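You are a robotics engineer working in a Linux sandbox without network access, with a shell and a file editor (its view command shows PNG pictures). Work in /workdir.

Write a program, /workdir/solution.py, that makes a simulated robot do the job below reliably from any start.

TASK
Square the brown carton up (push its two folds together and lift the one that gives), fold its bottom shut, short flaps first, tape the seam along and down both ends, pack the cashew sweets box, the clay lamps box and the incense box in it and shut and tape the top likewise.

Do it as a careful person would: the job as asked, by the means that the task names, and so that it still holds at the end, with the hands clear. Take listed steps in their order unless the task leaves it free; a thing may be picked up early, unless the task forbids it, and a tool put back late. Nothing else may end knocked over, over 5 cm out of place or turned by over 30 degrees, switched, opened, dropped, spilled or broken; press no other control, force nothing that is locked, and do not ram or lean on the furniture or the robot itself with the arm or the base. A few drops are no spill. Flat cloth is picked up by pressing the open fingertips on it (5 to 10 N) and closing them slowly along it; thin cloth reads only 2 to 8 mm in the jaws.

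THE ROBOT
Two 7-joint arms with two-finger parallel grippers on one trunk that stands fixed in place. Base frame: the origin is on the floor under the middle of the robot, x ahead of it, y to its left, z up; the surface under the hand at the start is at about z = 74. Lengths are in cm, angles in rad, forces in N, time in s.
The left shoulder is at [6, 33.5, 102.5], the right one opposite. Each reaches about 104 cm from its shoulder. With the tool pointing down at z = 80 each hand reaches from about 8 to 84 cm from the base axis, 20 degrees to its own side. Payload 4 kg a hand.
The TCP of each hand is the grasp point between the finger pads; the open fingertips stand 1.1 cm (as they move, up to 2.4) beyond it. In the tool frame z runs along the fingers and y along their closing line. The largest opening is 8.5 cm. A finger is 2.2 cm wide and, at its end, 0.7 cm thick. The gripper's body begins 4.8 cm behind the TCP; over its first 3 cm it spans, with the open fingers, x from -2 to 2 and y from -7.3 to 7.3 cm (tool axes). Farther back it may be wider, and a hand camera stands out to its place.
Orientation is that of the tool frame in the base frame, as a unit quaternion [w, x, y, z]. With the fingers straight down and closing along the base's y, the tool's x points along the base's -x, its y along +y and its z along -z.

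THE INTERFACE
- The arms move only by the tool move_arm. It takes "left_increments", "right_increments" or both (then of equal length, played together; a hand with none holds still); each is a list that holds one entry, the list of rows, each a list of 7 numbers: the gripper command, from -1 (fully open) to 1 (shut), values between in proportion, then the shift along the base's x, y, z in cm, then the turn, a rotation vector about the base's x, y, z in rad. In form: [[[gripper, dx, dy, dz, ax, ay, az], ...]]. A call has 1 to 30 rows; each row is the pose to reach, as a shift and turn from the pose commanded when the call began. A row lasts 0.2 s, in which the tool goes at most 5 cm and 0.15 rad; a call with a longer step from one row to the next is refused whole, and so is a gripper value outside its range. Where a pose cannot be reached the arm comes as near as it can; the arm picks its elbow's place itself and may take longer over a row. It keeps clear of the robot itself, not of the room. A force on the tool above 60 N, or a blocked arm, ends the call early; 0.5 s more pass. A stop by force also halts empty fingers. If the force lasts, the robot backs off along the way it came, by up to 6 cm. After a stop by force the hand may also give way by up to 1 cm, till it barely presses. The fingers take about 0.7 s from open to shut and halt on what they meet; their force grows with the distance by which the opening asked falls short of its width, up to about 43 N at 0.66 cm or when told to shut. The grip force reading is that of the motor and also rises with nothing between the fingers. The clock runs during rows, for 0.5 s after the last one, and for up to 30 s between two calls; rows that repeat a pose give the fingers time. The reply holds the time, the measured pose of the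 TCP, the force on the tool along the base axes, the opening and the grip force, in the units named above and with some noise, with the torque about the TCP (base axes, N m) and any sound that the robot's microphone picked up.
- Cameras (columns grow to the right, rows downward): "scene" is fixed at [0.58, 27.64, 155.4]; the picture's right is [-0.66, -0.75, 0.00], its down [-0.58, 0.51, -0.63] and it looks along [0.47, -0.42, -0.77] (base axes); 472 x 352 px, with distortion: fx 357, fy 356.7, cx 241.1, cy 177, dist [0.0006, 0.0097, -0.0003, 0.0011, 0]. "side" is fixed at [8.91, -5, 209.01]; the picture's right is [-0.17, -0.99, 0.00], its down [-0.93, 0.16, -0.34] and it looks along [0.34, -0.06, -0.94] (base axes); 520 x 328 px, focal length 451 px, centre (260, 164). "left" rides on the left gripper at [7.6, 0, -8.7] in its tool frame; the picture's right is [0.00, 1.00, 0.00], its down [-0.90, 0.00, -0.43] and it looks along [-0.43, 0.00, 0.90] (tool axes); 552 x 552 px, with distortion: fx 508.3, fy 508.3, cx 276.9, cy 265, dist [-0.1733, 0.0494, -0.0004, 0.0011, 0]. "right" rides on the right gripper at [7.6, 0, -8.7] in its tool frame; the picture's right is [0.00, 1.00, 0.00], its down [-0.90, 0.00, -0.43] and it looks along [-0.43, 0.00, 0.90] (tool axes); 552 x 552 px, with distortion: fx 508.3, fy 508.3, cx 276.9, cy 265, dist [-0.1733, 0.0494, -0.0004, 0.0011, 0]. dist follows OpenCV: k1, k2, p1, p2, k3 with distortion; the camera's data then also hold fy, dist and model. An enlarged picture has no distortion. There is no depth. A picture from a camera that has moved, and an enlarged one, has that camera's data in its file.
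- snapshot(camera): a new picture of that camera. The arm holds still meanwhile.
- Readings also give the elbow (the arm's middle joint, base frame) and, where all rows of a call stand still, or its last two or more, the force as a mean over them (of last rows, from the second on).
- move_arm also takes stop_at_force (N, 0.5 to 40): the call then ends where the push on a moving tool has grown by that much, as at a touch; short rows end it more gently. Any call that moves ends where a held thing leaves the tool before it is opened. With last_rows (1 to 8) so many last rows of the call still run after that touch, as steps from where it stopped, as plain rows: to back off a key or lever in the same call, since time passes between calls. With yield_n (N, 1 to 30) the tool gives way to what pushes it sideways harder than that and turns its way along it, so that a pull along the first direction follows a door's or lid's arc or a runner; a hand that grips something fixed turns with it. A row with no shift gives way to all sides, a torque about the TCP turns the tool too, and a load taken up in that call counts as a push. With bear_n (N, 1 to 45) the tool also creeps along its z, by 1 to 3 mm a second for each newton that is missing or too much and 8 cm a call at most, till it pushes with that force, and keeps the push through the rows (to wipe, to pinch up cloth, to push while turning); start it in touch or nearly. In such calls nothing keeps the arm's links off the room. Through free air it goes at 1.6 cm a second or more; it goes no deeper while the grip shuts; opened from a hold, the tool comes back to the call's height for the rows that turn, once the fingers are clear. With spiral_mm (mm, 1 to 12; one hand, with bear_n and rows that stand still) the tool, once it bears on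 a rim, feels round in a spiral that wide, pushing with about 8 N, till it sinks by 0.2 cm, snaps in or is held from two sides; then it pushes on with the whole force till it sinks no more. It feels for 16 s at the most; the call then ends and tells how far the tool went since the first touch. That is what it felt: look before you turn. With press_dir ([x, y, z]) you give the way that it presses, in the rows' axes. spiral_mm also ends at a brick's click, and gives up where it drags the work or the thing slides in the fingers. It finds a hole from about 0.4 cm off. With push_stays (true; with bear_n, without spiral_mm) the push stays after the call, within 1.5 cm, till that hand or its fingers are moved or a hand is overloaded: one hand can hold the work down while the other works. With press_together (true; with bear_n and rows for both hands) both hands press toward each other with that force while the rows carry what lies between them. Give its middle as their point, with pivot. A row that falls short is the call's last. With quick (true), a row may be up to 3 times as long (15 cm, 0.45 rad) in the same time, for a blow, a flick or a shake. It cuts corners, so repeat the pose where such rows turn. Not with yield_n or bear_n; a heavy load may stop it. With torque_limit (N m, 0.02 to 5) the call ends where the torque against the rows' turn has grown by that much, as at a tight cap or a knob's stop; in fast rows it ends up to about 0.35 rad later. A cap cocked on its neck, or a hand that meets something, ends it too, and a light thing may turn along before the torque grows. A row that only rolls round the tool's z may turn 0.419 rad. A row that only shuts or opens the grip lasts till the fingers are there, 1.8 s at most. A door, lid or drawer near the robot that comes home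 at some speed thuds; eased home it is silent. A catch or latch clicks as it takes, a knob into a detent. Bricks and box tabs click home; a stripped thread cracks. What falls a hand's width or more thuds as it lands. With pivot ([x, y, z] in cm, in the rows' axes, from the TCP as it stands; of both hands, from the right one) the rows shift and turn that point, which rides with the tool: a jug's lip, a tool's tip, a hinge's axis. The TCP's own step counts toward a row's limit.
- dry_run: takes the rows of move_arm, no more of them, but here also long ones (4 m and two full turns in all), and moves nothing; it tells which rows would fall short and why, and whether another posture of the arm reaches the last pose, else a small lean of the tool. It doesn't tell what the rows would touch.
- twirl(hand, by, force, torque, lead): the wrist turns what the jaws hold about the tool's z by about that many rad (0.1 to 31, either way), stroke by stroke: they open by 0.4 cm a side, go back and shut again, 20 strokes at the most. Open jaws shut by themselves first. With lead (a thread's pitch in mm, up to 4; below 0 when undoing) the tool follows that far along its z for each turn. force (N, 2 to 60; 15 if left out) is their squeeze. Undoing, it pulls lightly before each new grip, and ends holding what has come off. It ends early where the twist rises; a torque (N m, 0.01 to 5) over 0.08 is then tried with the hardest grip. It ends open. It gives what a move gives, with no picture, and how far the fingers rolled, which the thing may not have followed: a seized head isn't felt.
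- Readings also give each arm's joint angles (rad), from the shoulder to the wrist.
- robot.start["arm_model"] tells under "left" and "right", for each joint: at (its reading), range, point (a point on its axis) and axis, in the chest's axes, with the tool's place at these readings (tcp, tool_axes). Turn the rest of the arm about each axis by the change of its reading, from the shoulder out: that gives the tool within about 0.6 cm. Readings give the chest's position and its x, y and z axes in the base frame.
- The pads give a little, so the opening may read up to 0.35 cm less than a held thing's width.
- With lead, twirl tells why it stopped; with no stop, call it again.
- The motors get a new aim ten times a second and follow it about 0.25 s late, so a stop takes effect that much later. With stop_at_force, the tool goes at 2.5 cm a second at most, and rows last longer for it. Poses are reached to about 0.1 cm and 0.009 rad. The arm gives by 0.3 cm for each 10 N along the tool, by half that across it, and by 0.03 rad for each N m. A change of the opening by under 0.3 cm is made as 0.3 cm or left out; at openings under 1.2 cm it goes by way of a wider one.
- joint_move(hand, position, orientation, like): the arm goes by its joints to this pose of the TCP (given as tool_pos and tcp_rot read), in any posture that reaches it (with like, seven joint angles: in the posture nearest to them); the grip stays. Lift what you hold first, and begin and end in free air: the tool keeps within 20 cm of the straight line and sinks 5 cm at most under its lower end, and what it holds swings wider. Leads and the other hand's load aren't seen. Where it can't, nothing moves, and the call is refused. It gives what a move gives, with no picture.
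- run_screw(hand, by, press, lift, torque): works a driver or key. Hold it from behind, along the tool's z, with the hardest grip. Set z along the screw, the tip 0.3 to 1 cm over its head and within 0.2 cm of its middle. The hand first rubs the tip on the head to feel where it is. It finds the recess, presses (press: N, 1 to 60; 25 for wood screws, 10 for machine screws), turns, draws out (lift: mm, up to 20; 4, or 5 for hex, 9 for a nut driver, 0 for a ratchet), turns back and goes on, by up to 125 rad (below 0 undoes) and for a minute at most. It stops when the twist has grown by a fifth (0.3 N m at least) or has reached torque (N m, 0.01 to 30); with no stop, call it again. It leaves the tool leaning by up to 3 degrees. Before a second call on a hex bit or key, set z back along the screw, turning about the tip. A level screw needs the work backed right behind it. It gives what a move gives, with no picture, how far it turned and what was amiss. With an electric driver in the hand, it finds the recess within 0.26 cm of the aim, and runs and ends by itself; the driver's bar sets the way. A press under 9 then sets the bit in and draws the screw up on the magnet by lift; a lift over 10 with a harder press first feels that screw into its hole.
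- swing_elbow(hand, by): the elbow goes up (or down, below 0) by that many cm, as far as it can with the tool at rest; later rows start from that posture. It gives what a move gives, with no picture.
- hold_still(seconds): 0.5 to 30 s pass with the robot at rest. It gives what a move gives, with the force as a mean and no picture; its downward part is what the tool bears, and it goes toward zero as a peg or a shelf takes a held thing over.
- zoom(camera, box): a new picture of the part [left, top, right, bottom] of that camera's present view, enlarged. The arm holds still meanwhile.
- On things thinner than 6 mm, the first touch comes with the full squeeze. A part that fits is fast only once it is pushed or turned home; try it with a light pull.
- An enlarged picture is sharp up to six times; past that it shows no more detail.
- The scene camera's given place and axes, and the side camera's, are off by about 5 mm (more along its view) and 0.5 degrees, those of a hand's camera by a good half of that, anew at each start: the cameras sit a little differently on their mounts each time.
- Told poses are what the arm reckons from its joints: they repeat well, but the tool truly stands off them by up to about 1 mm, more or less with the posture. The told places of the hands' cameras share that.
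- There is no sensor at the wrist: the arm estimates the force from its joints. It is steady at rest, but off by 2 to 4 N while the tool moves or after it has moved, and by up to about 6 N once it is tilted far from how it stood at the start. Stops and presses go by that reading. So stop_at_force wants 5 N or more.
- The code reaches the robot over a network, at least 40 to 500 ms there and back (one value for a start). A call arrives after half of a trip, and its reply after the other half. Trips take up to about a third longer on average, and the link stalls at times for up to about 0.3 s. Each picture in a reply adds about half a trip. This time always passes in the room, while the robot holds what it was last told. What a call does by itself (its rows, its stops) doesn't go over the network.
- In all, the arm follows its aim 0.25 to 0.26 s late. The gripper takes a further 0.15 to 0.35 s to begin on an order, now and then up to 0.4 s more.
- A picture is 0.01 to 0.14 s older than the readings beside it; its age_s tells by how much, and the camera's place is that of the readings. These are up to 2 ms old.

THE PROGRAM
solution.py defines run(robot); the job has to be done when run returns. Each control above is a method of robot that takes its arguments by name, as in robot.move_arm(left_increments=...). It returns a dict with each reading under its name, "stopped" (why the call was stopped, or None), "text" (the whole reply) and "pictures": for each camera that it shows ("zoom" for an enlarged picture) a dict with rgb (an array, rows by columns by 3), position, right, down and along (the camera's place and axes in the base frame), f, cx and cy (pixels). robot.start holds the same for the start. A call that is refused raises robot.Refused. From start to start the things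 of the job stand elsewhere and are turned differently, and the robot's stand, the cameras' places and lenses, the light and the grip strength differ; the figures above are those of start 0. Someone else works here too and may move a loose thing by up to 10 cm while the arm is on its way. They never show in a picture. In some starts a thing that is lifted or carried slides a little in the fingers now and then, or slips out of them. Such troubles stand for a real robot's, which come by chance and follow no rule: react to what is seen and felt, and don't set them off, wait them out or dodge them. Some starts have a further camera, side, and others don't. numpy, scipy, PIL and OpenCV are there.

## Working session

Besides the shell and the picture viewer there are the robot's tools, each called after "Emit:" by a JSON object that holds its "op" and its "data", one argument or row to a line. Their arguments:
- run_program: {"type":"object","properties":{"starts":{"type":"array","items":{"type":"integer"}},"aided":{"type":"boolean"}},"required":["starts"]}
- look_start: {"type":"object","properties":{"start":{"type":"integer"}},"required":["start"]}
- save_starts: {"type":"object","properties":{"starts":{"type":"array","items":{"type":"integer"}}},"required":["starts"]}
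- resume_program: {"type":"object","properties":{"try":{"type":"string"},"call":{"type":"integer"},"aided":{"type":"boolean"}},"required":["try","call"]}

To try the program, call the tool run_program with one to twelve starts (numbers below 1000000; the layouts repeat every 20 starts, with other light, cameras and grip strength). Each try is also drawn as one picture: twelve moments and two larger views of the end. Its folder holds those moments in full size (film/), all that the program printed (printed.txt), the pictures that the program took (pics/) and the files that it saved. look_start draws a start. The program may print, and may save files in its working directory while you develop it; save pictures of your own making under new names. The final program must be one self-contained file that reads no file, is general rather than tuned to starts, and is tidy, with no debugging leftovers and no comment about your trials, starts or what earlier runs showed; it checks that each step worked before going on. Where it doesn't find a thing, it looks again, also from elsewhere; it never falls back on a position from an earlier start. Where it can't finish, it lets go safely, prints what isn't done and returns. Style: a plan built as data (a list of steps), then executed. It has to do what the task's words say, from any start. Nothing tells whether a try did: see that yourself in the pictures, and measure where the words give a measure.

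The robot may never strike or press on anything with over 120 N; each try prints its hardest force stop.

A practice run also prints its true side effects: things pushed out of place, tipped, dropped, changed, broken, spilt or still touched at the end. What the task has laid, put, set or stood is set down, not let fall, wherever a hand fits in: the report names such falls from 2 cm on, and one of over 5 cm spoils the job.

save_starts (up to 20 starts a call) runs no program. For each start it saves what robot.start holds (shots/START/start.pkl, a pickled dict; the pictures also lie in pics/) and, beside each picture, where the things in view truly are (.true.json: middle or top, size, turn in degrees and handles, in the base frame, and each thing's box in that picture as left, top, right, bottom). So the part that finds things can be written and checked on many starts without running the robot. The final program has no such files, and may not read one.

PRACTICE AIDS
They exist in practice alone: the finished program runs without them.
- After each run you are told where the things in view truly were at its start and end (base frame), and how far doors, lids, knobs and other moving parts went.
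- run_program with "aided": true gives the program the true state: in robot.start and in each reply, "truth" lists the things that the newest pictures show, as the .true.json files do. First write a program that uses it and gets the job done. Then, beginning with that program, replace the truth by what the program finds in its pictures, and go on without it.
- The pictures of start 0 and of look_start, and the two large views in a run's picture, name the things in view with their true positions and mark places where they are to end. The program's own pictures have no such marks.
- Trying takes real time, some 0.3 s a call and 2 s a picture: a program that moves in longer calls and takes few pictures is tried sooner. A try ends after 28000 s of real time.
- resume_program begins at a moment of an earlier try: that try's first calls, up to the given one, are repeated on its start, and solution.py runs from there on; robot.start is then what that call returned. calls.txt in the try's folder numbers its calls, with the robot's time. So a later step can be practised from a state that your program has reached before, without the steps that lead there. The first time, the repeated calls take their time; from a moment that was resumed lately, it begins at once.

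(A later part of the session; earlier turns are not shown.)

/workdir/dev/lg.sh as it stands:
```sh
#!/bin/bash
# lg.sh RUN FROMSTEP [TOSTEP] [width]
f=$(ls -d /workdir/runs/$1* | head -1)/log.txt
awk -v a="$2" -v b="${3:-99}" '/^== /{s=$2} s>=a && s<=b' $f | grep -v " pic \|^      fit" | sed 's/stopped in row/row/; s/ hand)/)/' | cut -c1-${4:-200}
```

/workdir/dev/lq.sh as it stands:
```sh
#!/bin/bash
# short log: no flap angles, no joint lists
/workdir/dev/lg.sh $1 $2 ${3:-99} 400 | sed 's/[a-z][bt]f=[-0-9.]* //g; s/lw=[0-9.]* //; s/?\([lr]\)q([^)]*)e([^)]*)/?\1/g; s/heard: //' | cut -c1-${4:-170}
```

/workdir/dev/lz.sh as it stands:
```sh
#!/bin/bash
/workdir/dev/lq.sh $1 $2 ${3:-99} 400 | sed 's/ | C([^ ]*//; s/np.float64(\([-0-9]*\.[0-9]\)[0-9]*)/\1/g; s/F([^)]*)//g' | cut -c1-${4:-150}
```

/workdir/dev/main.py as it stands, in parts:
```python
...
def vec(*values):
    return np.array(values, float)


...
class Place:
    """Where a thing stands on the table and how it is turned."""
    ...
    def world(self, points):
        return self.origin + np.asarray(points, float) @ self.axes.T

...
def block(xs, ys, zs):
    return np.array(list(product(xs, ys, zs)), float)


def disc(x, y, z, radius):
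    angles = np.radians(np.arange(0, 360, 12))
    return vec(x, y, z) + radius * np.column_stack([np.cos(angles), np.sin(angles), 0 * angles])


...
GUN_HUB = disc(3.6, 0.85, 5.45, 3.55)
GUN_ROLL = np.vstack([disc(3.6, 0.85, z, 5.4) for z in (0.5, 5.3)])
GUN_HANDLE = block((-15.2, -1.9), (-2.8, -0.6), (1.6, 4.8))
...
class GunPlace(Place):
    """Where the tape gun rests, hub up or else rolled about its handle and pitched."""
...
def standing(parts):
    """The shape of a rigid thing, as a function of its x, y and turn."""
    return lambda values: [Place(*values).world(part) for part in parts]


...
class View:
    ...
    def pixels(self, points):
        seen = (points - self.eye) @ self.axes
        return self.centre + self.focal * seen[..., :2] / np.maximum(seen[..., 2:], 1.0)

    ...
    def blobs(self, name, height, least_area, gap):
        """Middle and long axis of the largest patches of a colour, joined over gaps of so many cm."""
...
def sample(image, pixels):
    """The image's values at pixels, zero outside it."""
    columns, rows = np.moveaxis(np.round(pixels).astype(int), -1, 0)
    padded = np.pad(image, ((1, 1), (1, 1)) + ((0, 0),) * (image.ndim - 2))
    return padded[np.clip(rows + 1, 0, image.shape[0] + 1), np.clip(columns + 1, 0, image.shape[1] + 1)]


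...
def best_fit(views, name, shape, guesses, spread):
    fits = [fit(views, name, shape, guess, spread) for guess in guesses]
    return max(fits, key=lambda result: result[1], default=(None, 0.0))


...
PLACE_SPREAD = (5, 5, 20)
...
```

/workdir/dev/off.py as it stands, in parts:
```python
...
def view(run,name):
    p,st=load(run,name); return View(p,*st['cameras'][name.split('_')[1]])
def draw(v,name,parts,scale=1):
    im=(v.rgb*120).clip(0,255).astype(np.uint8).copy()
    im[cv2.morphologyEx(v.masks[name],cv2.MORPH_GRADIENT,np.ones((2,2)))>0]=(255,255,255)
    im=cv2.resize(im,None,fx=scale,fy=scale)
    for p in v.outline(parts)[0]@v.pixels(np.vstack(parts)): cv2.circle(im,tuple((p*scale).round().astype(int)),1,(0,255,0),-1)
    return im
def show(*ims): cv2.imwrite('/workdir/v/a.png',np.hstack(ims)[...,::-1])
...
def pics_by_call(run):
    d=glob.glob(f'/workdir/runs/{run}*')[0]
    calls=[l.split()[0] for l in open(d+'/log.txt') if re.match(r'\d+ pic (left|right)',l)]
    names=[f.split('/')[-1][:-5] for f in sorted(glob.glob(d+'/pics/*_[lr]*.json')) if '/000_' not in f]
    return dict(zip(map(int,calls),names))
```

View /workdir/runs/052_start27/film.png

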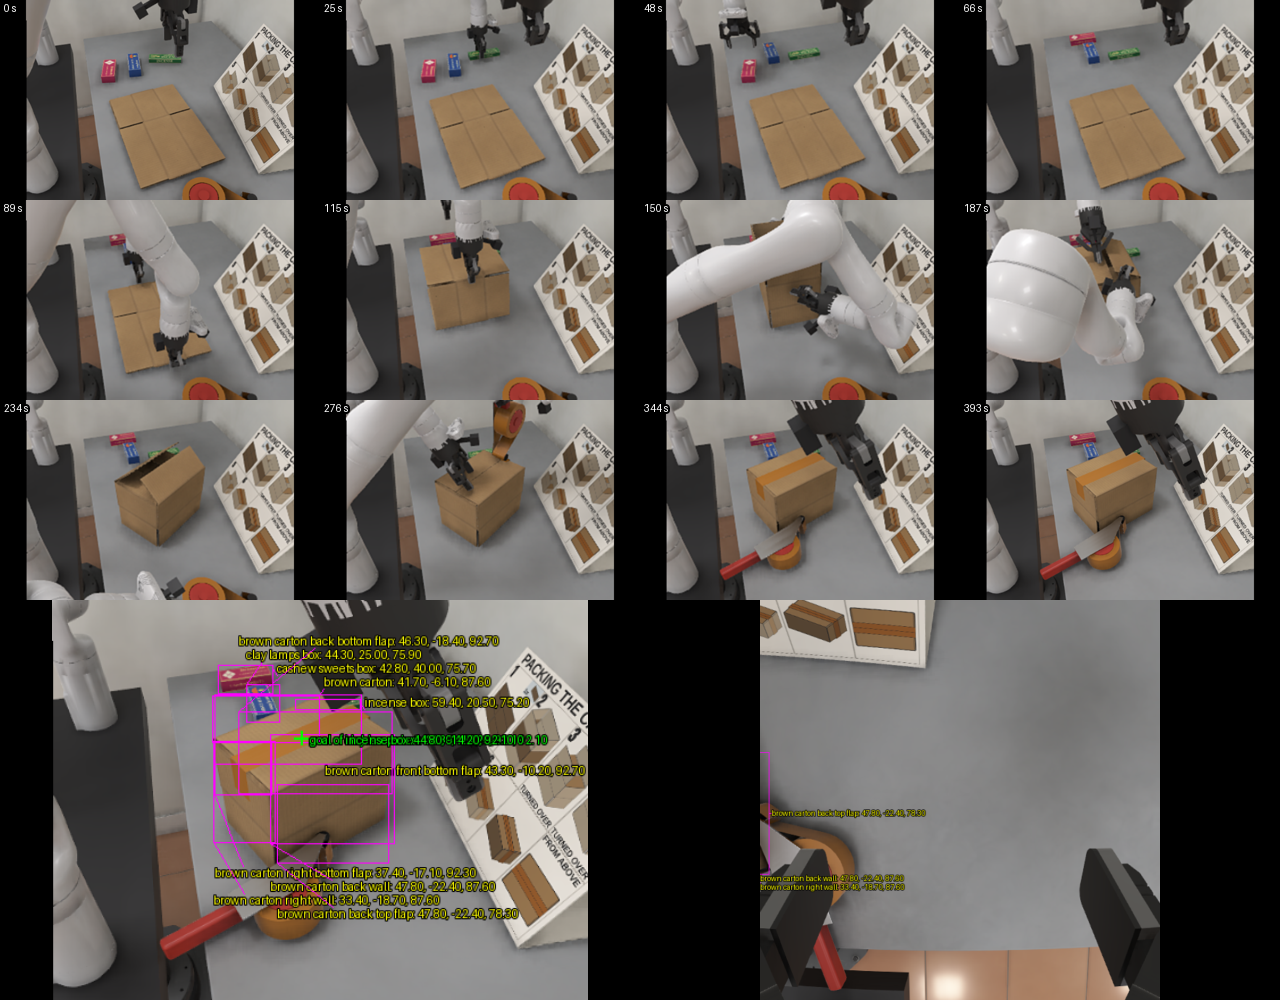

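```bash
cd /workdir; for f in $(grep -l "(right hand): the held thing left\|(right): the held thing left" runs/*/log.txt); do echo "# $f"; awk '/^== /{st=$0} /right( hand)?\): the held thing left/{print st; print "  prev: " substr(prev,1,70); sub(/\|.*!/,"!"); print "  " substr($0,1,150); w=1} /find_gun True/&&w{print; w=0} /^[0-9]+ [0-9]+s/{prev=$0}' $f; done 2>/dev/null | grep -v "^== [2-6] \|^== 1[0-3] " | grep -B3 -A0 "find_gun\|^#" | cut -c1-160 | tail -90
```

```text
--
  97 181s fold_flaps:1123 L(38.1,-10.5,101.2)F(-3,4,2)w0.0 R(50.0,-21.1,95.3)F(1,3,5)w0.5 ! stopped in row 4 (right hand): the held thing left the tool
  prev: 97 181s fold_flaps:1123 L(38.1,-10.5,101.2)F(-3,4,2)w0.0 R(50.0,-21.1,
  98 182s fold_flaps:1123 L(40.2,-10.6,101.0)F(-4,1,4)w0.0 R(50.2,-21.2,95.4)F(1,3,6)w0.5 ! stopped in row 4 (right hand): the held thing left the tool
   seen find_gun True (53.9,-55.5,10.6) err(0.02,0.07,0.6)
== 7 take the tape gun for the bottom
  prev: 126 232s grasp_gun:1208 R(49.2,-58.0,79.2)F(1,1,-3)w2.2 | bbf=48.4 fbf
  127 234s grasp_gun:1209 R(51.3,-57.3,94.3)F(1,2,2)w0.0 ! stopped in row 5 (right hand): the held thing left the tool
# runs/043_start5/log.txt
  prev: 94 181s fold_flaps:1122 L(26.2,-11.1,101.1)F(-1,0,0)w0.0 | bbf=66.6 ft
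  95 184s fold_flaps:1123 L(31.6,-10.9,100.9)F(-6,1,2)w0.0 ! stopped in row 7 (right hand): the held thing left the tool
   seen find_gun True (38.8,-60.4,10.7) err(-0.12,0.15,0.7)
# runs/044_start2/log.txt
== 7 take the tape gun for the bottom
  prev: 128 234s probe:1600 R(49.1,-58.0,85.3)F(1,2,2)w2.2 | bbf=48.4 fbf=49.6
  129 235s probe:1600 R(49.1,-58.1,85.7)F(1,2,2)w0.0 ! stopped in row 1 (right hand): the held thing left the tool
# runs/051_start23/log.txt
  prev: 99 207s fold_flaps:1183 L(32.2,-10.7,101.2)F(0,3,-1)w0.0 R(46.8,-21.0,
  100 209s fold_flaps:1184 L(36.5,-10.6,101.1)F(-1,4,2)w0.0 ! stopped in row 6 (right hand): the held thing left the tool
   seen find_gun True (43.9,-55.6,10.5)0,0 err(0.05,-0.03,0.5)
# runs/051_start24/log.txt
  prev: 91 174s fold_flaps:1183 L(35.0,-10.8,101.1)F(2,1,1)w0.0 R(49.4,-21.2,9
  92 176s fold_flaps:1184 L(40.6,-10.7,100.9)F(-2,4,1)w0.0 ! stopped in row 8 (right hand): the held thing left the tool
   seen find_gun True (53.9,-55.6,10.3)0,0 err(0.02,0.04,0.3)
# runs/051_start31/log.txt
  prev: 101 196s fold_flaps:1183 L(32.0,-10.9,101.2)F(1,1,-1)w0.0 R(46.6,-21.1
  102 198s fold_flaps:1184 L(36.6,-10.8,101.0)F(-3,2,-0)w0.0 ! stopped in row 6 (right hand): the held thing left the tool
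   seen find_gun True (43.9,-65.6,10.3)0,0 err(0.01,-0.00,0.3)
# runs/051_start32/log.txt
  prev: 81 158s fold_flaps:1183 L(33.5,-3.6,101.2)F(0,-1,-1)w0.0 R(48.1,-14.0,
  82 161s fold_flaps:1184 L(38.1,-3.5,101.1)F(-3,-0,0)w0.0 ! stopped in row 6 (right hand): the held thing left the tool
   seen find_gun True (48.8,-45.6,10.4)0,0 err(-0.06,-0.04,0.4)
== 7 take the tape gun for the bottom
  prev: 108 213s grasp_gun:1318 R(44.1,-48.2,79.1)F(3,-2,-1)w2.2 | bbf=48.5 bt
  109 214s grasp_gun:1319 R(44.2,-48.2,89.0)F(2,-2,2)w0.0 ! stopped in row 4 (right hand): the held thing left the tool
   seen find_gun True (48.4,-48.3,22.1)0,0 err(-0.09,-0.00,0.1)
# runs/051_start39/log.txt
  prev: 86 170s fold_flaps:1183 L(26.6,-10.8,101.2)F(-0,-2,1)w0.0 | bbf=67.4 f
  87 173s fold_flaps:1184 L(33.5,-10.8,100.0)F(-5,-0,4)w0.0 ! stopped in row 10 (right hand): the held thing left the tool
   seen find_gun True (38.9,-55.5,10.4)0,0 err(0.03,0.07,0.4)
# runs/052_start20/log.txt
  prev: 94 169s fold_flaps:1246 L(33.5,-10.7,101.2)F(-3,2,1)w0.0 | bbf=65.1 fb
  95 172s fold_flaps:1247 L(38.8,-10.6,101.0)F(-4,4,-1)w0.0 ! stopped in row 7 (right hand): the held thing left the tool
   seen find_gun True (49.0,-60.7,10.5)0,0 err(0.10,-0.08,0.5)
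== 7 take the tape gun for the bottom
  prev: 122 220s grasp_gun:1389 R(44.3,-63.2,79.0)F(1,3,-4)w2.2 | bbf=48.6 fbf
  123 222s grasp_gun:1390 R(46.0,-62.7,93.2)F(4,1,-2)w0.0 ! stopped in row 5 (right hand): the held thing left the tool
   seen find_gun True (47.8,-63.3,13.1)0,0 err(-0.02,-0.13,0.1)
== 9 put the tape gun back after the bottom
  prev: 170 315s travel:534 L(50.7,-2.8,117.8)F(-2,2,1)w8.5 | bbf=90.2 fbf=90.
  172 318s travel:534 R(48.8,-60.1,101.4)F(1,1,-0)w0.0 ! stopped in row 13 (right hand): the held thing left the tool
   seen find_gun True (45.4,-54.8,-0.8)0,0 err(0.05,-0.13,1.2)
--
== 18 fold the top flaps, short ones first
  prev: 284 544s fold_flaps:1246 L(33.6,-10.7,92.6)F(-2,3,0)w0.0 | bbf=90.1 bt
  285 547s fold_flaps:1247 L(39.6,-10.7,91.8)F(-7,4,3)w0.0 ! stopped in row 9 (right hand): the held thing left the tool
   seen find_gun True (49.2,-60.6,11.0)0,0 err(0.04,-0.05,1.0)
# runs/052_start21/log.txt
  prev: 100 189s fold_flaps:1246 L(31.9,-10.6,101.1)F(-2,1,1)w0.0 R(46.3,-20.8
  101 192s fold_flaps:1247 L(37.8,-10.5,100.7)F(-5,3,4)w0.0 R(46.6,-20.9,95.2)F(4,-5,2)w0.4 ! stopped in row 8 (right hand): the held thing left the too
   seen find_gun True (44.0,-55.6,9.6)0,0 err(0.13,-0.04,-0.4)
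# runs/052_start22/log.txt
  prev: 97 228s fold_flaps:1246 L(35.1,-10.9,101.2)F(-1,2,-1)w0.0 R(49.7,-20.9
  98 232s fold_flaps:1247 L(43.6,-10.9,98.3)F(-4,2,2)w0.0 ! stopped in row 14 (right hand): the held thing left the tool
   seen find_gun True (53.9,-55.3,10.4)0,0 err(-0.01,0.26,0.4)
== 18 fold the top flaps, short ones first
  prev: 262 650s fold_flaps:1246 L(35.1,-10.8,92.8)F(0,2,-1)w0.0 R(49.6,-21.0,
  263 652s fold_flaps:1247 L(40.0,-10.7,92.4)F(-4,2,1)w0.0 ! stopped in row 7 (right hand): the held thing left the tool
   seen find_gun True (53.9,-55.1,10.2)0,0 err(-0.04,0.19,0.2)
# runs/052_start25/log.txt
--
== 18 fold the top flaps, short ones first
  prev: 258 562s fold_flaps:1246 L(26.9,-10.4,92.8)F(2,-0,0)w0.0 | bbf=90 fbf=
  259 565s fold_flaps:1247 L(31.8,-10.5,92.4)F(-1,0,2)w0.0 ! stopped in row 7 (right hand): the held thing left the tool
   seen find_gun True (39.1,-60.4,9.7)0,0 err(0.14,0.12,-0.3)
# runs/052_start26/log.txt
--
  89 172s fold_flaps:1244 R(47.1,-21.1,95.7)F(0,-2,-1)w0.6 ! stopped in row 16 (right hand): the held thing left the tool
  prev: 90 175s raise_elbow:511 R(47.1,-21.2,95.7)F(-0,-1,0)w0.6 | bbf=59.4 ft
  91 176s fold_flaps:1244 R(46.8,-21.1,95.1)F(0,0,2)w0.5 ! stopped in row 2 (right hand): the held thing left the tool
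   seen find_gun True (43.9,-60.5,11.0)0,0 err(0.05,0.10,1.0)
== 18 fold the top flaps, short ones first
  prev: 250 517s fold_flaps:1243 L(41.9,-10.0,85.5)F(-2,5,18)w8.6 R(52.2,-21.0
  251 519s fold_flaps:1244 R(51.1,-21.3,90.3)F(2,-2,-3)w0.5 ! stopped in row 4 (right hand): the held thing left the tool
   seen find_gun True (44.0,-60.4,11.6)0,0 err(0.02,0.06,0.6)
# runs/052_start27/log.txt
== 9 put the tape gun back after the bottom
  prev: 157 336s travel:534 L(50.7,-2.6,117.8)F(1,-0,2)w8.5 | bbf=90.2 fbf=90.
  159 340s travel:534 R(44.3,-55.0,101.5)F(-0,1,1)w0.0 ! heard: thud stopped in row 13 (right hand): the held thing left the tool
   seen find_gun True (32.7,-33.7,15.2)180,0 err(0.07,0.03,0.2)
```

```bash
cd /workdir; cat dev/src/f_carton.py
```

```text
# ---------------------------------------------------------------- the carton

SQUEEZE, PINCH = 18.0, 0.4
OVERFOLD = 131.0      # the walls spring back to square from about here


def flat_site(job):
    return Place(job.site.x, job.site.y + END - FOLD)


def lay_straight(job):
    """Slide the flat carton to the work site under two fingertips."""
    arms = job.arms
    job.see_flat_carton()
    start = job.carton
    goal = replace(flat_site(job), turn=start.turn - np.clip(start.turn, -90, 90))
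    spot = 10 * rot(Z, -(start.turn + goal.turn) / 2) @ Y

    def on(place, side, height):
        return Place(*place.world(side * spot)[:2]).aim(height * Z, rot(X, -side * 15) @ DOWN)

    arms.move_both(FAST, lambda side: [on(start, side, 10), on(start, side, 2.2)])
    for hand in SIDES:
        if not arms.touch(**{hand: -2.5 * Z}):
            raise Trouble("the fingertips do not meet the flat carton")
    heights = {side: arms.pose(hand).tip[2] - TABLE - 7 / DOWN_STIFFNESS for hand, side in SIDES.items()}
    arms.move_both(STEADY / 2, lambda side: [on(place, side, heights[side])
                                             for place in [start, start] + start.way_to(goal) + [goal]])
    arms.move_both(STEADY, lambda side: [on(goal, side, 6)])
    job.carton = goal


def lies_straight(job):
    job.see_flat_carton()
    return job.carton.distance(flat_site(job)) < 1.8 and abs(job.carton.turn) < 4


def square_up(job):
    """Push the two folds together, lift the right one and swing it over past square."""
    arms, flat = job.arms, job.carton
    leftward = flat.axes[:, 1]
    arms.move_both(FAST, lambda side: [flat.aim(vec(0, side * (FOLD + 1.7), height), DOWN) for height in (12, 1.8)])
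    for hand in SIDES:
        if not arms.touch(**{hand: -2.6 * Z}) or arms.pose(hand).tip[2] > TABLE + 0.3:
            raise Trouble("the fingertips do not reach the table beside the folds")
    arms.shift(SLOW, left=-0.2 * Z, right=0.3 * Z + leftward)
    for _ in range(6):
        missing = SQUEEZE + arms.force("right") @ leftward
        if missing < 3:
            break
        arms.shift(CREEP, right=missing / SIDE_STIFFNESS * leftward)
    else:
        raise Trouble("the folds are not between the hands")
    holds = {hand: (flat.local(arms.pose(hand).tip), flat.local(arms.aims[hand].tip)) for hand in SIDES}

    def eased(hand, angle, preload):
        measured, aimed = holds[hand]
        return aimed + np.interp(angle, [24, 40], [0, 1]) * (measured + preload - aimed)

    def pushing(angle):
        """The right fingers lean out at first, since the fold gives to a push on its lower edge."""
        preload = vec(0, np.interp(angle, [90, 115], [0.45, 0.15]), np.interp(angle, [50, 100], [-0.1, -0.45]))
        swing = END_WALL * (rot(X, -angle) - rot(X, -2)) @ -Y
        lean, contact = rot(X, np.interp(angle, [5, 16, 24, 50], [0, 30, 30, 0])), vec(0, 0.7, 0.4)
        return flat.aim(eased("right", angle, preload) + swing + contact - lean @ contact, lean @ DOWN)

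    def stopping(angle, away=np.zeros(3)):
        share = np.interp(angle, [32, 76], [0, 1])
        lean = rot(Z, -share * np.interp(flat.x, [38, 48], [25, 0])) @ rot(X, -50 * share)
        return flat.aim(eased("left", angle, -0.35 * Y) + 0.6 * share * Z + away, lean @ DOWN)

    def swing_up(speed, angles):
        arms.move(speed, left=[stopping(angle) for angle in angles], right=[pushing(angle) for angle in angles])

    swing_up(SLOW, sweep(2, 40, 1.5))
    if not 1 < -arms.force("right") @ leftward < SQUEEZE + 3:
        raise Trouble("the right fold does not give")
    swing_up(STEADY, sweep(40, 100, 4))
    arms.move(left=[stopping(70, 3 * Y + Z), stopping(50, 9 * Y + 10 * Z), stopping(35, 14 * Y + 22 * Z)])
    arms.move(STEADY, right=[pushing(angle) for angle in sweep(100, OVERFOLD, 3)])
    arms.wait(8)
    arms.move(STEADY, right=[pushing(angle).shifted(np.interp(angle, [110, OVERFOLD], [0.8, 0]) * Z)
                             for angle in sweep(OVERFOLD, 70, 4)])
    arms.shift(FAST, right=8 * Z - 3 * leftward)
    job.carton = Place(*flat.world((FOLD - END) * Y)[:2], flat.turn)


def is_square(job):
    job.see_carton((TUBE, UNFOLDED))
    return abs(job.skew) < 8


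def clamp(job, hold, leftward):
    """Bring both hands in on two opposite walls; hold(side, gap) gives their aims. Gives the gap reached."""
    arms, gap = job.arms, -0.5
    for _ in range(3):
        arms.move_both(SLOW, lambda side: [hold(side, gap)])
        if abs(arms.squeeze(leftward) - 10) < 3:
            return gap
        gap -= (10 - arms.squeeze(leftward)) / SIDE_STIFFNESS
    raise Trouble("the carton is not between the hands")


def tumble(job, posture, way):
    """Hold the carton by its short walls and roll it a quarter turn, away from the robot or toward it."""
    arms, start = job.arms, job.carton
    back = np.interp(start.x, [38, 51], [-15, -50])
    first = back if way > 0 else back + 90
    offset = 1.3 * X if posture == UPRIGHT else np.zeros(3)

    def hold(side, gap, height=job.posture.waist, angle=0.0, pitch=None):
        share, pitch = angle / 90, pitch or first + way * angle
        place = Place(*((1 - share) * vec(start.x, start.y, start.turn) + share * vec(job.site.x, job.site.y, 0)))
        tip = rot(Y, way * angle) @ offset + vec(0, side * (END + 0.7 + gap), height)
        return place.aim(tip, rot(Y, pitch) @ outward(side, 55), 4.0)

    arms.move_both(FAST, lambda side: [hold(side, 6, 26, 0, 10), hold(side, 2)])
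    gap = clamp(job, hold, start.axes[:, 1])
    high = np.hypot(TUBE.depth, TUBE.waist) + 1.2
    arms.move_both(STEADY, lambda side: [hold(side, gap, high, angle) for angle in [0, *sweep(0, 90, 6)]]
                   + [hold(side, gap, posture.waist + 1.0, 90)])
    arms.touch(5.0, left=-1.8 * Z, right=-1.8 * Z)
    arms.shift(SLOW, left=2 * Y, right=-2 * Y)
    arms.move_both(FAST, lambda side: [hold(side, 6, 26, 90, 10)])
    job.carton = job.site


def rests(job, state):
    job.see_carton(state)
    return (job.posture, job.flaps) == state and job.carton.distance(job.site) < 6 and abs(job.carton.turn) < 12


def press_down(job, aim, force):
    """Bring the left fingertips down on the carton's top and bear on it."""
    arms = job.arms
    arms.move(SLOW, left=[aim.shifted(-0.3 * Z)])
    for _ in range(6):
        missing = force - arms.force("left")[2]
        if abs(missing) < 4:
            return
        arms.shift(CREEP, left=-missing / DOWN_STIFFNESS * Z)
    raise Trouble("the left hand finds no top to bear on")


def fold_flaps(job):
    """Fold both short flaps, keep them down with the left hand, then fold and crease the long ones."""
    arms, carton = job.arms, job.carton

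    def on_flap(out, fold, radius, off):
        along, face = flap_axes(out, fold)
        return job.posture.waist * Z + hinge(out) + radius * along + off * face

    def straddling(fold, radius=6.0, away=np.zeros(3)):
        tip = on_flap(Y, fold, radius, 0.3) + vec(-1.5, -OPEN / 2, 0) + away
        return carton.aim(tip, rot(Y, -13) @ DOWN, OPEN)

    def pushing(side, out, fold, away=np.zeros(3)):
        axes = outward(side, 32)
        off = CARD / 2 + abs(flap_axes(out, fold)[1] @ axes[:, :2]) @ (0.95, 0.7)
        tip = on_flap(out, fold, 6.5, off) + (3.5 * side - 5.5) * Y if out[0] else on_flap(out, fold, 5.5, off)
        return carton.aim(tip + away, axes)

    def pinching(fold, opening, back=0.0):
        """A push on one long flap alone would shift the carton, so the first is turned by its edge."""
        axes = rot(Y, -fold) @ outward(-1, 72)
        return carton.aim(on_flap(X, fold, 5.4, 0) - (END - 3.4) * Y - back * axes[:, 2], axes, opening)

    edge = END - OPEN / 2
    arms.move(left=[straddling(0, away=3 * Y + 8 * Z), straddling(0, away=2 * Y)],
              right=[pushing(-1, -Y, 0, 8 * Z - 5 * Y), pushing(-1, -Y, 0, -2 * Y)])
    folds = [0, *sweep(0, 88, 7)]
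    arms.move(STEADY, left=[straddling(fold) for fold in folds] + [straddling(88), straddling(88, edge)],
              right=[pushing(-1, -Y, fold) for fold in folds + [100]])
    arms.move(SLOW, left=[straddling(95, edge)])
    arms.move(right=[pushing(-1, -Y, 100, 6 * Z - 9 * Y), pinching(0, 4, 7), pinching(0, 4)])
    arms.grip("right", PINCH)
    arms.move(STEADY, right=[pinching(fold, PINCH) for fold in sweep(0, 68, 4)])
    arms.move(STEADY, left=[straddling(95, edge, vec(-1.5, 0, 6))])
    arms.move(left=[straddling(95, edge, vec(-2, 0, 12)), pushing(1, -X, 0, 6 * Z - 2 * X), pushing(1, -X, 0, -2 * X)])
    arms.move(STEADY, left=[pushing(1, -X, fold) for fold in [0, *sweep(0, 88, 6)]])
    press_down(job, pushing(1, -X, 90), 14)
    arms.move(STEADY, right=[pinching(fold, 2) for fold in sweep(68, 35)] + [pinching(35, 2, 6)])
    arms.move(right=[pushing(-1, X, 20, vec(2, -6, 2)), pushing(-1, X, 20, X)])
    arms.move(STEADY, right=[pushing(-1, X, fold) for fold in sweep(20, 92, 6)])
    arms.wait(4)
    arms.move_both(STEADY, lambda side: [pushing(side, -side * X, fold) for fold in sweep(90, 30, 10)]
                   + [pushing(side, -side * X, 30, 5 * Z + side * 3 * Y)])


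def flaps_are_folded(job):
    job.see_carton((job.posture, TENTED))
    return min(job.folds) > 30


def swivel(job, to_tape):
    """Hold the carton by its long walls and turn it to the taping site, or back to the work site."""
    arms, start = job.arms, job.carton
    goal = job.tape_site if to_tape else job.site

    def hold(side, gap, lift=0.0, place=start):
        tip = vec(-side * (FLANK + 1.15 + gap), 0, job.posture.waist + 1.0 + lift)
        return place.aim(tip, rot(Y, -side * 12) @ rot(X, -side * 20) @ DOWN, 6.0)

    arms.move_both(FAST, lambda side: [hold(side, 2.5, 14), hold(side, 2)])
    gap = clamp(job, hold, -start.axes[:, 0])
    arms.move_both(STEADY, lambda side: [hold(side, gap, 0.9, place) for place in [start] + start.way_to(goal)])
    arms.move_both(SLOW, lambda side: [hold(side, gap, 0, goal)] * 2 + [hold(side, 2, 0, goal)])
    arms.move_both(FAST, lambda side: [hold(side, 2.5, 14, goal)])
    job.carton = goal


def is_ready_to_tape(job):
    return flaps_are_folded(job) and job.carton.distance(job.tape_site) < 2.5 \
        and abs(job.carton.turn - job.tape_site.turn) < 5
```

```bash
cd /workdir; cat dev/off.py dev/mont.py; grep -A7 "^164 \|^166 " runs/052_start27/log.txt | cut -c1-120; ls runs/052_start27/pics | grep png | tail -14 | tr '\n' ' '
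```

```text
import pickle,json,glob,sys
from PIL import Image
exec(open('/workdir/dev/main.py').read())
np.set_printoptions(precision=2,suppress=True,linewidth=200)
def load(run,name):
    d=glob.glob(f'/workdir/runs/{run}*')[0]
    p=json.load(open(f'{d}/pics/{name}.json')); p={k:(np.array(v) if isinstance(v,list) else v) for k,v in p.items()}
    p['rgb']=np.array(Image.open(f'{d}/pics/{name}.png').convert('RGB'))
    st=pickle.load(open(sorted(glob.glob(d+'/state_*.pkl'))[-1],'rb'))[1][0]
    return p,st
def view(run,name):
    p,st=load(run,name); return View(p,*st['cameras'][name.split('_')[1]])
def draw(v,name,parts,scale=1):
    im=(v.rgb*120).clip(0,255).astype(np.uint8).copy()
    im[cv2.morphologyEx(v.masks[name],cv2.MORPH_GRADIENT,np.ones((2,2)))>0]=(255,255,255)
    im=cv2.resize(im,None,fx=scale,fy=scale)
    for p in v.outline(parts)[0]@v.pixels(np.vstack(parts)): cv2.circle(im,tuple((p*scale).round().astype(int)),1,(0,255,0),-1)
    return im
def show(*ims): cv2.imwrite('/workdir/v/a.png',np.hstack(ims)[...,::-1])
def hand_of(run,name):
    p,_=load(run,name); h=name.split('_')[1]; s=pickle.load(open(f"/workdir/shots/{int(run.split('start')[1])%20}/start.pkl",'rb'))
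    R=Rotation.from_quat(np.roll(s[h+'_tcp_rot'],-1)).as_matrix(); q=s['pictures'][h]
    A=np.column_stack([p[k] for k in ('right','down','along')])@np.column_stack([q[k] for k in ('right','down','along')]).T@R
    return Aim(p['position']-A@((np.array(q['position'])-s[h+'_tool_pos'])@R),A,0)
def pics_by_call(run):
    d=glob.glob(f'/workdir/runs/{run}*')[0]
    calls=[l.split()[0] for l in open(d+'/log.txt') if re.match(r'\d+ pic (left|right)',l)]
    names=[f.split('/')[-1][:-5] for f in sorted(glob.glob(d+'/pics/*_[lr]*.json')) if '/000_' not in f]
    return dict(zip(map(int,calls),names))
import sys,glob,os
from PIL import Image,ImageDraw
# usage: mont.py run [size] [cols] [pattern...]
run=sys.argv[1]
run=sorted(glob.glob('/workdir/runs/*'))[-1] if run=='last' else glob.glob(f'/workdir/runs/{run}*')[0]
S=int(sys.argv[2]) if len(sys.argv)>2 else 480
C=int(sys.argv[3]) if len(sys.argv)>3 else 3
fs=[f for f in sorted(glob.glob(run+'/pics/*.png')) if '/000_' not in f]
if len(sys.argv)>4: fs=[f for p in sys.argv[4:] for f in sorted(glob.glob(run+'/'+p))]
ims=[Image.open(f) for f in fs]
H=max(int(i.height*S/i.width) for i in ims)
m=Image.new('RGB',(S*min(C,len(ims)),H*((len(ims)+C-1)//C)))
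for k,(f,i) in enumerate(zip(fs,ims)):
    j=i.convert('RGB').resize((S,int(i.height*S/i.width)),Image.LANCZOS); ImageDraw.Draw(j).text((2,2),os.path.basename(f),fill=(255,255,0))
    m.paste(j,((k%C)*S,(k//C)*H))
m.save('/workdir/v/a.png'); print(run,len(ims),m.size)
164 pic right
      fit tape gun (21.4,-36.4,-178.8) 0.42
      fit fallen (180, 0) [ 32.67 -33.67  15.18] 0.72
      fit fallen (90, -7) None 0.00
      fit fallen (270, -21) None 0.00
      fit fallen (270, 48) None 0.00
   seen find_gun True (32.7,-33.7,15.2)180,0 err(0.07,0.03,0.2)
165 347s travel:534 R(32.2,-32.7,100.9)F(-1,0,-0)w8.5 | bbf=90.2 fbf=90.2 ftf=1.5 lbf=90 lw=89.4 rbf=90 C(41.7,-6.1,87.6
166 pic right
      fit tape gun None 0.00
      fit fallen (180, 0) [ 32.59 -33.69  14.31] 0.53
      fit fallen (90, -7) None 0.00
      fit fallen (270, -21) None 0.00
      fit fallen (270, 48) None 0.00
   seen find_gun False 
167 350s raise_elbow:511 R(32.3,-32.7,100.9)F(-0,1,2)w8.5 | bbf=90.2 fbf=90.2 ftf=1.5 lbf=90 lw=89.4 rbf=90 C(41.7,-6.1,
156_left.png 165_right.png 195_left.png 199_right.png 202_right.png 204_right.png 207_right.png 215_right.png 217_right.png 219_right.png 221_right.png 229_right.png 231_right.png 232_scene.png 
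```

```bash
cd /workdir; cat > /tmp/a.py <<'EOF'
exec(open('/workdir/dev/off.py').read())
r='052_start27'; P=pics_by_call(r); ims=[]
for c in (164,166):
    v=view(r,P[c]); g=GunPlace(32.6,-33.7,15,180,0)
    ims.append(draw(v,'tape gun and roll',[g.world(p) for p in [GUN_HANDLE, GUN_ROLL[GUN_ROLL[:, 1] > 2.3]]]))
    hsv=cv2.cvtColor(v.rgb,cv2.COLOR_RGB2HSV)
    for n,p in (('handle',g.world([-10,-1.7,1.6])),('roll',g.world([3.6,5.3,0.5])),('floor',vec(14,-50,74)),('floor2',vec(19,-43,74)),('carton',vec(41,-24,85))):
        print(c,n,sample(hsv,v.pixels(p)))
show(*ims)
EOF
python3 /tmp/a.py
```

```text
164 handle [3.12 0.67 1.19]
164 roll [27.5   0.55  1.31]
164 floor [0. 0. 0.]
164 floor2 [21.14  0.31  0.21]
164 carton [0. 0. 0.]
166 handle [3.19 0.64 1.02]
166 roll [29.8   0.73  0.9 ]
166 floor [0. 0. 0.]
166 floor2 [22.8   0.39  1.05]
166 carton [31.25  0.44  0.76]
```

View /workdir/v/a.png

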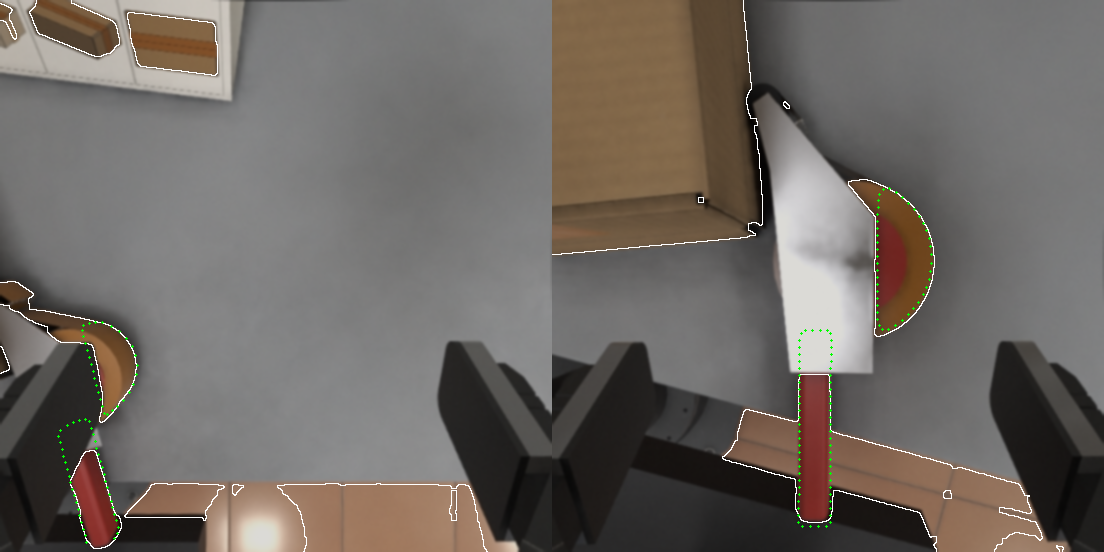

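```bash
cd /workdir; for s in 20 21 22 25 26 27; do echo "# $s"; grep -h "^== \(7\|8\|9\|20\|21\|22\) \|HELD rtg\|seen held" runs/052_start$s/log.txt | sed 's/^== \([0-9]*\).*/[\1]/; s/ *HELD rtg /H/; s/ *seen held gun True /s/; s/ *seen held box /b/' | tr '\n' ' '; echo; done
cat > /tmp/a.py <<'EOF'
exec(open('/workdir/dev/off.py').read())
seen=set()
for d in sorted(glob.glob('/workdir/runs/0[345]*')):
    r=d.split('/')[-1]; s=r.split('start')[1]
    try:
        if s in seen or not open(d+'/log.txt').readline().startswith('== 0'): continue
        P=pics_by_call(r); n=[n for n in P.values() if 'right' in n][0]; v=view(r,n)
        g=Place(*best_fit([v],"tape gun", standing([GUN_HUB, GUN_HANDLE]),[(x, y, turn + half) for x, y, turn in v.blobs("tape gun", 5, 25, 4) for half in (0, 180)],PLACE_SPREAD)[0])
    except Exception as e: continue
    seen.add(s); hsv=cv2.cvtColor(v.rgb,cv2.COLOR_RGB2HSV)
    f=lambda p:np.percentile(sample(hsv,v.pixels(p))[:,1],[10,90])
    fl=v.pixels(block(np.arange(g.x-26,g.x-22,.5),np.arange(-65,-45,.5),[74])); h=sample(hsv,fl); h=h[(h[:,2]>0.4)&(h[:,1]>0.1)]
    print(s,'handle',f(g.world(block(np.arange(-14,-6,.5),[-1.7],[4.8]))),'roll',f(g.world(disc(3.6,.85,5.3,4.6))),'floor',np.percentile(h[:,1],[50,90]) if len(h) else None)
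EOF
python3 /tmp/a.py
```

```text
# 20
[7] s(-4.8,-1.7,3.3) 42.2 H(3.4,-1.8,3.7) 0 H(-8.7,0.8,13.9) 0 s(-4.7,-1.7,3.3) 42.9 H(3.3,-1.8,3.7) 0 H(3.0,-1.7,4.2) 97 s(-4.9,-1.7,3.4) 47.9 [8] s(-4.9,-1.7,3.4) 48.0 [9] H(-12.0,-2.7,22.0) 1 s(-4.8,-1.7,3.3) 42.9 H(3.3,-1.8,3.7) 1 H(3.0,-1.8,4.1) 23 s(-4.8,-1.7,3.3) 47.0 b221 True (0.1,0.0,0.1) 0.1 b227 True (0.1,0.0,-0.0) 0.1 b272 True (0.1,0.0,0.0) 0.4 [20] s(-4.8,-1.7,3.3) 42.3 H(3.4,-1.7,3.8) 1 s(-4.8,-1.7,3.3) 43.3 [21] s(-4.9,-1.7,3.3) 43.1 H(3.6,-1.5,3.6) 92 H(12.8,-3.2,10.6) 84 [22] H(4.2,-1.9,16.8) 54    seen held gun False (-4.9,-1.7,3.3) 43.1 H(11.2,-1.4,13.0) 6 H(12.2,-1.5,11.9) 0 s(-4.9,-1.7,3.3) 42.9 H(3.4,-1.8,3.8) 1 s(-4.8,-1.7,3.3) 44.1 
# 21
[7] s(-4.9,-1.7,3.4) 41.4 H(3.3,-1.8,3.7) 0 s(-4.9,-1.7,3.4) 43.2 [8] s(-4.9,-1.7,3.3) 43.2 [9] s(-5.0,-1.7,3.3) 41.6 b286 True (0.0,0.0,0.0) 0.7 b269 True (0.0,0.0,0.0) 1.1 b264 True (0.0,0.0,0.2) 0.3 [20] s(-4.8,-1.7,3.3) 42.3 H(3.3,-1.7,3.7) 0 s(-4.8,-1.7,3.3) 42.9 [21] s(-4.8,-1.7,3.3) 43.0 [22] s(-4.9,-1.7,3.3) 41.9 
# 22
[7] s(-4.9,-1.7,3.3) 42.4 H(3.4,-1.7,3.7) 0 s(-5.0,-1.7,3.3) 43.7 [8] s(-5.0,-1.7,3.3) 43.2 H(3.8,-1.4,3.4) 92 H(3.6,-1.7,3.5) 90 [9] s(-5.0,-1.7,3.4) 40.8 b284 True (-0.1,0.0,0.1) 0.4 b258 True (0.1,0.0,-0.1) 0.8 b249 True (0.0,0.0,0.0) 0.5 [20] s(-5.0,-1.7,3.3) 42.4 H(3.5,-1.6,3.7) 0 s(-5.0,-1.7,3.3) 42.8 [21] s(-4.9,-1.7,3.4) 42.5 H(3.5,-2.0,3.7) 92 H(3.6,-1.7,3.4) 90 H(3.8,-1.3,3.3) 92 H(3.7,-1.7,3.5) 90 [22] s(-5.0,-1.7,3.4) 39.7 
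# 25
[7] s(-4.8,-1.7,3.3) 43.4 H(3.2,-1.8,3.8) 2 s(-4.9,-1.7,3.3) 44.2 [8] s(-4.9,-1.7,3.4) 43.8 H(3.6,-1.4,3.6) 93 H(3.4,-1.7,3.6) 91 [9] s(-4.9,-1.7,3.4) 41.9 b300 True (-0.1,0.0,0.1) 4.8 b299 True (0.0,0.0,-0.0) 0.7 b281 True (0.0,0.0,-0.0) 0.4 [20] s(-4.8,-1.7,3.3) 42.6 H(3.3,-1.7,3.7) 1 s(-4.9,-1.7,3.3) 43.4 [21] s(-4.9,-1.7,3.4) 43.4 H(3.6,-1.4,3.5) 92 H(3.4,-1.7,3.5) 90 [22] s(-4.9,-1.7,3.4) 41.3 
# 26
[7] s(-4.8,-1.7,3.2) 42.4 H(3.4,-1.7,3.7) 1 s(-4.9,-1.7,3.2) 43.6 [8] s(-4.9,-1.7,3.2) 43.7 H(3.8,-1.3,3.4) 92 H(3.6,-1.7,3.7) 90 [9] s(-4.9,-1.7,3.2) 41.7 b206 True (0.0,0.0,0.1) 0.2 b244 True (-0.2,0.0,0.1) 5.4 b278 True (-0.0,0.0,0.1) 0.2 [20] s(-4.9,-1.7,3.2) 42.5 H(3.3,-1.8,3.8) 2 s(-4.9,-1.7,3.3) 45.0 [21] s(-4.9,-1.7,3.3) 45.0 H(3.7,-1.4,3.6) 93 H(3.5,-1.7,3.7) 90 [22] s(-5.0,-1.7,3.2) 43.9 
# 27
[7] s(-4.9,-1.7,3.3) 42.8 H(3.4,-1.8,3.7) 0 s(-4.9,-1.7,3.4) 42.4 [8] s(-5.0,-1.7,3.4) 42.2 [9] H(-20.0,-16.9,22.2) 179 
11 handle [0.62 0.63] roll [0.69 0.73] floor [0.33 0.4 ]
5 handle [0.61 0.62] roll [0.57 0.71] floor [0.32 0.4 ]
8 handle [0.65 0.69] roll [0.71 0.72] floor [0.38 0.43]
12 handle [0.47 0.5 ] roll [0.59 0.72] floor [0.38 0.41]
19 handle [0.59 0.61] roll [0.46 0.69] floor [0.28 0.41]
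3 handle [0.62 0.63] roll [0.57 0.72] floor [0.33 0.4 ]
2 handle [0.6  0.62] roll [0.68 0.71] floor [0.37 0.39]
23 handle [0.61 0.62] roll [0.56 0.71] floor [0.35 0.41]
24 handle [0.61 0.63] roll [0.69 0.73] floor [0.37 0.39]
31 handle [0.62 0.62] roll [0.68 0.71] floor [0.33 0.4 ]
32 handle [0.49 0.51] roll [0.61 0.71] floor [0.36 0.38]
37 handle [0.55 0.59] roll [0.68 0.74] floor [0.4  0.41]
39 handle [0.59 0.6 ] roll [0.47 0.69] floor [0.32 0.4 ]
20 handle [0.64 0.64] roll [0.68 0.74] floor [0.37 0.4 ]
21 handle [0.61 0.62] roll [0.56 0.71] floor [0.32 0.4 ]
22 handle [0.6  0.62] roll [0.69 0.72] floor [0.39 0.4 ]
25 handle [0.62 0.62] roll [0.57 0.71] floor [0.32 0.4 ]
26 handle [0.63 0.63] roll [0.64 0.71] floor [0.34 0.41]
27 handle [0.59 0.61] roll [0.54 0.7 ] floor [0.34 0.4 ]
```

```bash
cd /workdir; dev/lq.sh 052_start20 21 22 400 | sed 's/ | C([^ ]*//' | cut -c1-190 | tail -42; grep -B3 "seen held box" runs/052_start2[56]/log.txt | grep "HELD\|seen" | cut -d: -f2- | sed 's/.*log.txt-//' | tr '\n' ' '
```

```text
   HELD rtg (3.6,-1.5,3.6) 92
341 671s roll:1447 L(43.4,-11.6,86.4)F(-5,10,24)w6.8 R(25.9,-32.1,94.1)F(-10,-5,-3)w2.3 ! rip, snap, rip
342 673s roll:1447 L(43.4,-11.6,86.4)F(-5,9,24)w6.8 R(27.2,-31.2,96.2)F(-4,-2,-5)w2.3 ! snap
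343 674s roll:1447 L(43.4,-11.6,86.4)F(-5,10,24)w6.8 R(24.4,-33.0,101.2)F(-2,-0,-4)w2.2
344 675s tape_seam:1481 L(43.4,-11.6,87.5)F(-4,3,-0)w6.5 ! row 4 (left): the held thing left the tool
345 676s tape_seam:1481 L(43.5,-11.5,87.7)F(-3,4,-2)w6.5
   HELD rtg (12.8,-3.2,10.6) 84
346 678s tape_seam:1482 L(43.5,-11.5,98.0)F(-2,2,0)w6.5 R(47.3,-45.5,105.5)F(-1,2,2)w2.3 ! thud
347 681s travel:534 L(50.7,-2.7,117.9)F(-4,3,-0)w8.5
   seen find_carton True (47.1,-18.0,-57.5) skew 0.2 folds (88,79,82,81)
   seen tape [0.61 0.55 0.54 0.53 0.52 0.52 0.53 0.54 0.61 0.63 0.64 0.7 ]
   done 21 at call 348
== 22 put the tape gun back after the top
   HELD rtg (4.2,-1.9,16.8) 54
349 685s travel:534 R(49.3,-61.6,100.9)F(2,2,-1)w2.2
350 686s raise_elbow:511 R(49.2,-61.6,100.9)F(1,1,-1)w2.2 e(18,-42,142)
   seen held gun False (-4.9,-1.7,3.3) 43.1
   HELD rtg (11.2,-1.4,13.0) 6
352 689s return_gun:1418 R(44.8,-63.2,80.3)F(2,2,-3)w2.2 ?r
   HELD rtg (12.2,-1.5,11.9) 0
353 691s set_down:950 R(44.8,-63.1,77.3)F(2,1,2)w2.2 ?r ! row 8 (right): TOUCH
354 692s set_down:952 R(44.8,-63.0,77.2)F(3,2,-1)w5.5 ?r
355 694s return_gun:1421 R(49.3,-61.5,100.8)F(3,1,-2)w8.5
   seen find_gun True (61.3,-58.5,10.1)0,0 err(0.07,-0.08,0.1)
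357 697s travel:534 R(61.2,-59.6,100.9)F(0,1,-1)w8.5
   seen find_gun True (61.3,-58.5,10.0)0,0 err(0.06,-0.12,0.0)
359 699s close_on_handle:1341 R(56.6,-61.1,82.7)F(4,-0,-2)w5.5 ?r
360 702s close_on_handle:1342 R(56.6,-61.1,77.2)F(3,2,-3)w5.5 ?r
361 704s close_on_handle:1344 R(56.6,-61.1,77.1)F(2,2,-1)w2.2 ?r
   seen held gun True (-4.9,-1.7,3.3) 42.9
   HELD rtg (3.4,-1.8,3.8) 1
363 705s grasp_gun:1389 R(56.6,-61.1,79.1)F(3,2,-6)w2.2 ?r
364 708s grasp_gun:1390 R(61.3,-59.5,100.8)F(2,2,-4)w2.2
365 709s travel:534 R(49.3,-61.6,100.7)F(3,-0,-5)w2.2
366 710s raise_elbow:511 R(49.3,-61.6,100.8)F(3,1,-5)w2.2 e(17,-42,142)
   seen held gun True (-4.8,-1.7,3.3) 44.1
368 712s return_gun:1418 R(44.8,-63.1,80.3)F(3,1,-6)w2.2 ?r
369 714s set_down:950 R(44.7,-63.2,77.2)F(4,1,-3)w2.2 ?r ! row 8 (right): TOUCH
370 716s set_down:952 R(44.8,-63.2,77.2)F(2,0,0)w5.5 ?r
371 719s return_gun:1421 R(49.4,-61.6,100.8)F(2,2,0)w8.5
   seen find_gun True (49.5,-60.6,11.4)0,0 err(0.10,-0.05,0.4)
   done 22 at call 372
   HELD csb (2.2,0.0,1.1) 4    seen held box 300 True (-0.1,0.0,0.1) 4.8    HELD clb (2.1,-0.0,1.2) 0    seen held box 299 True (0.0,0.0,-0.0) 0.7    HELD ib (2.2,0.0,1.7) 0    seen held box 281 True (0.0,0.0,-0.0) 0.4    HELD csb (2.1,-0.1,1.0) 0    seen held box 206 True (0.0,0.0,0.1) 0.2    HELD clb (2.3,-0.1,1.5) 5    seen held box 244 True (-0.2,0.0,0.1) 5.4    HELD ib (2.2,-0.1,1.7) 0    seen held box 278 True (-0.0,0.0,0.1) 0.2 
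```

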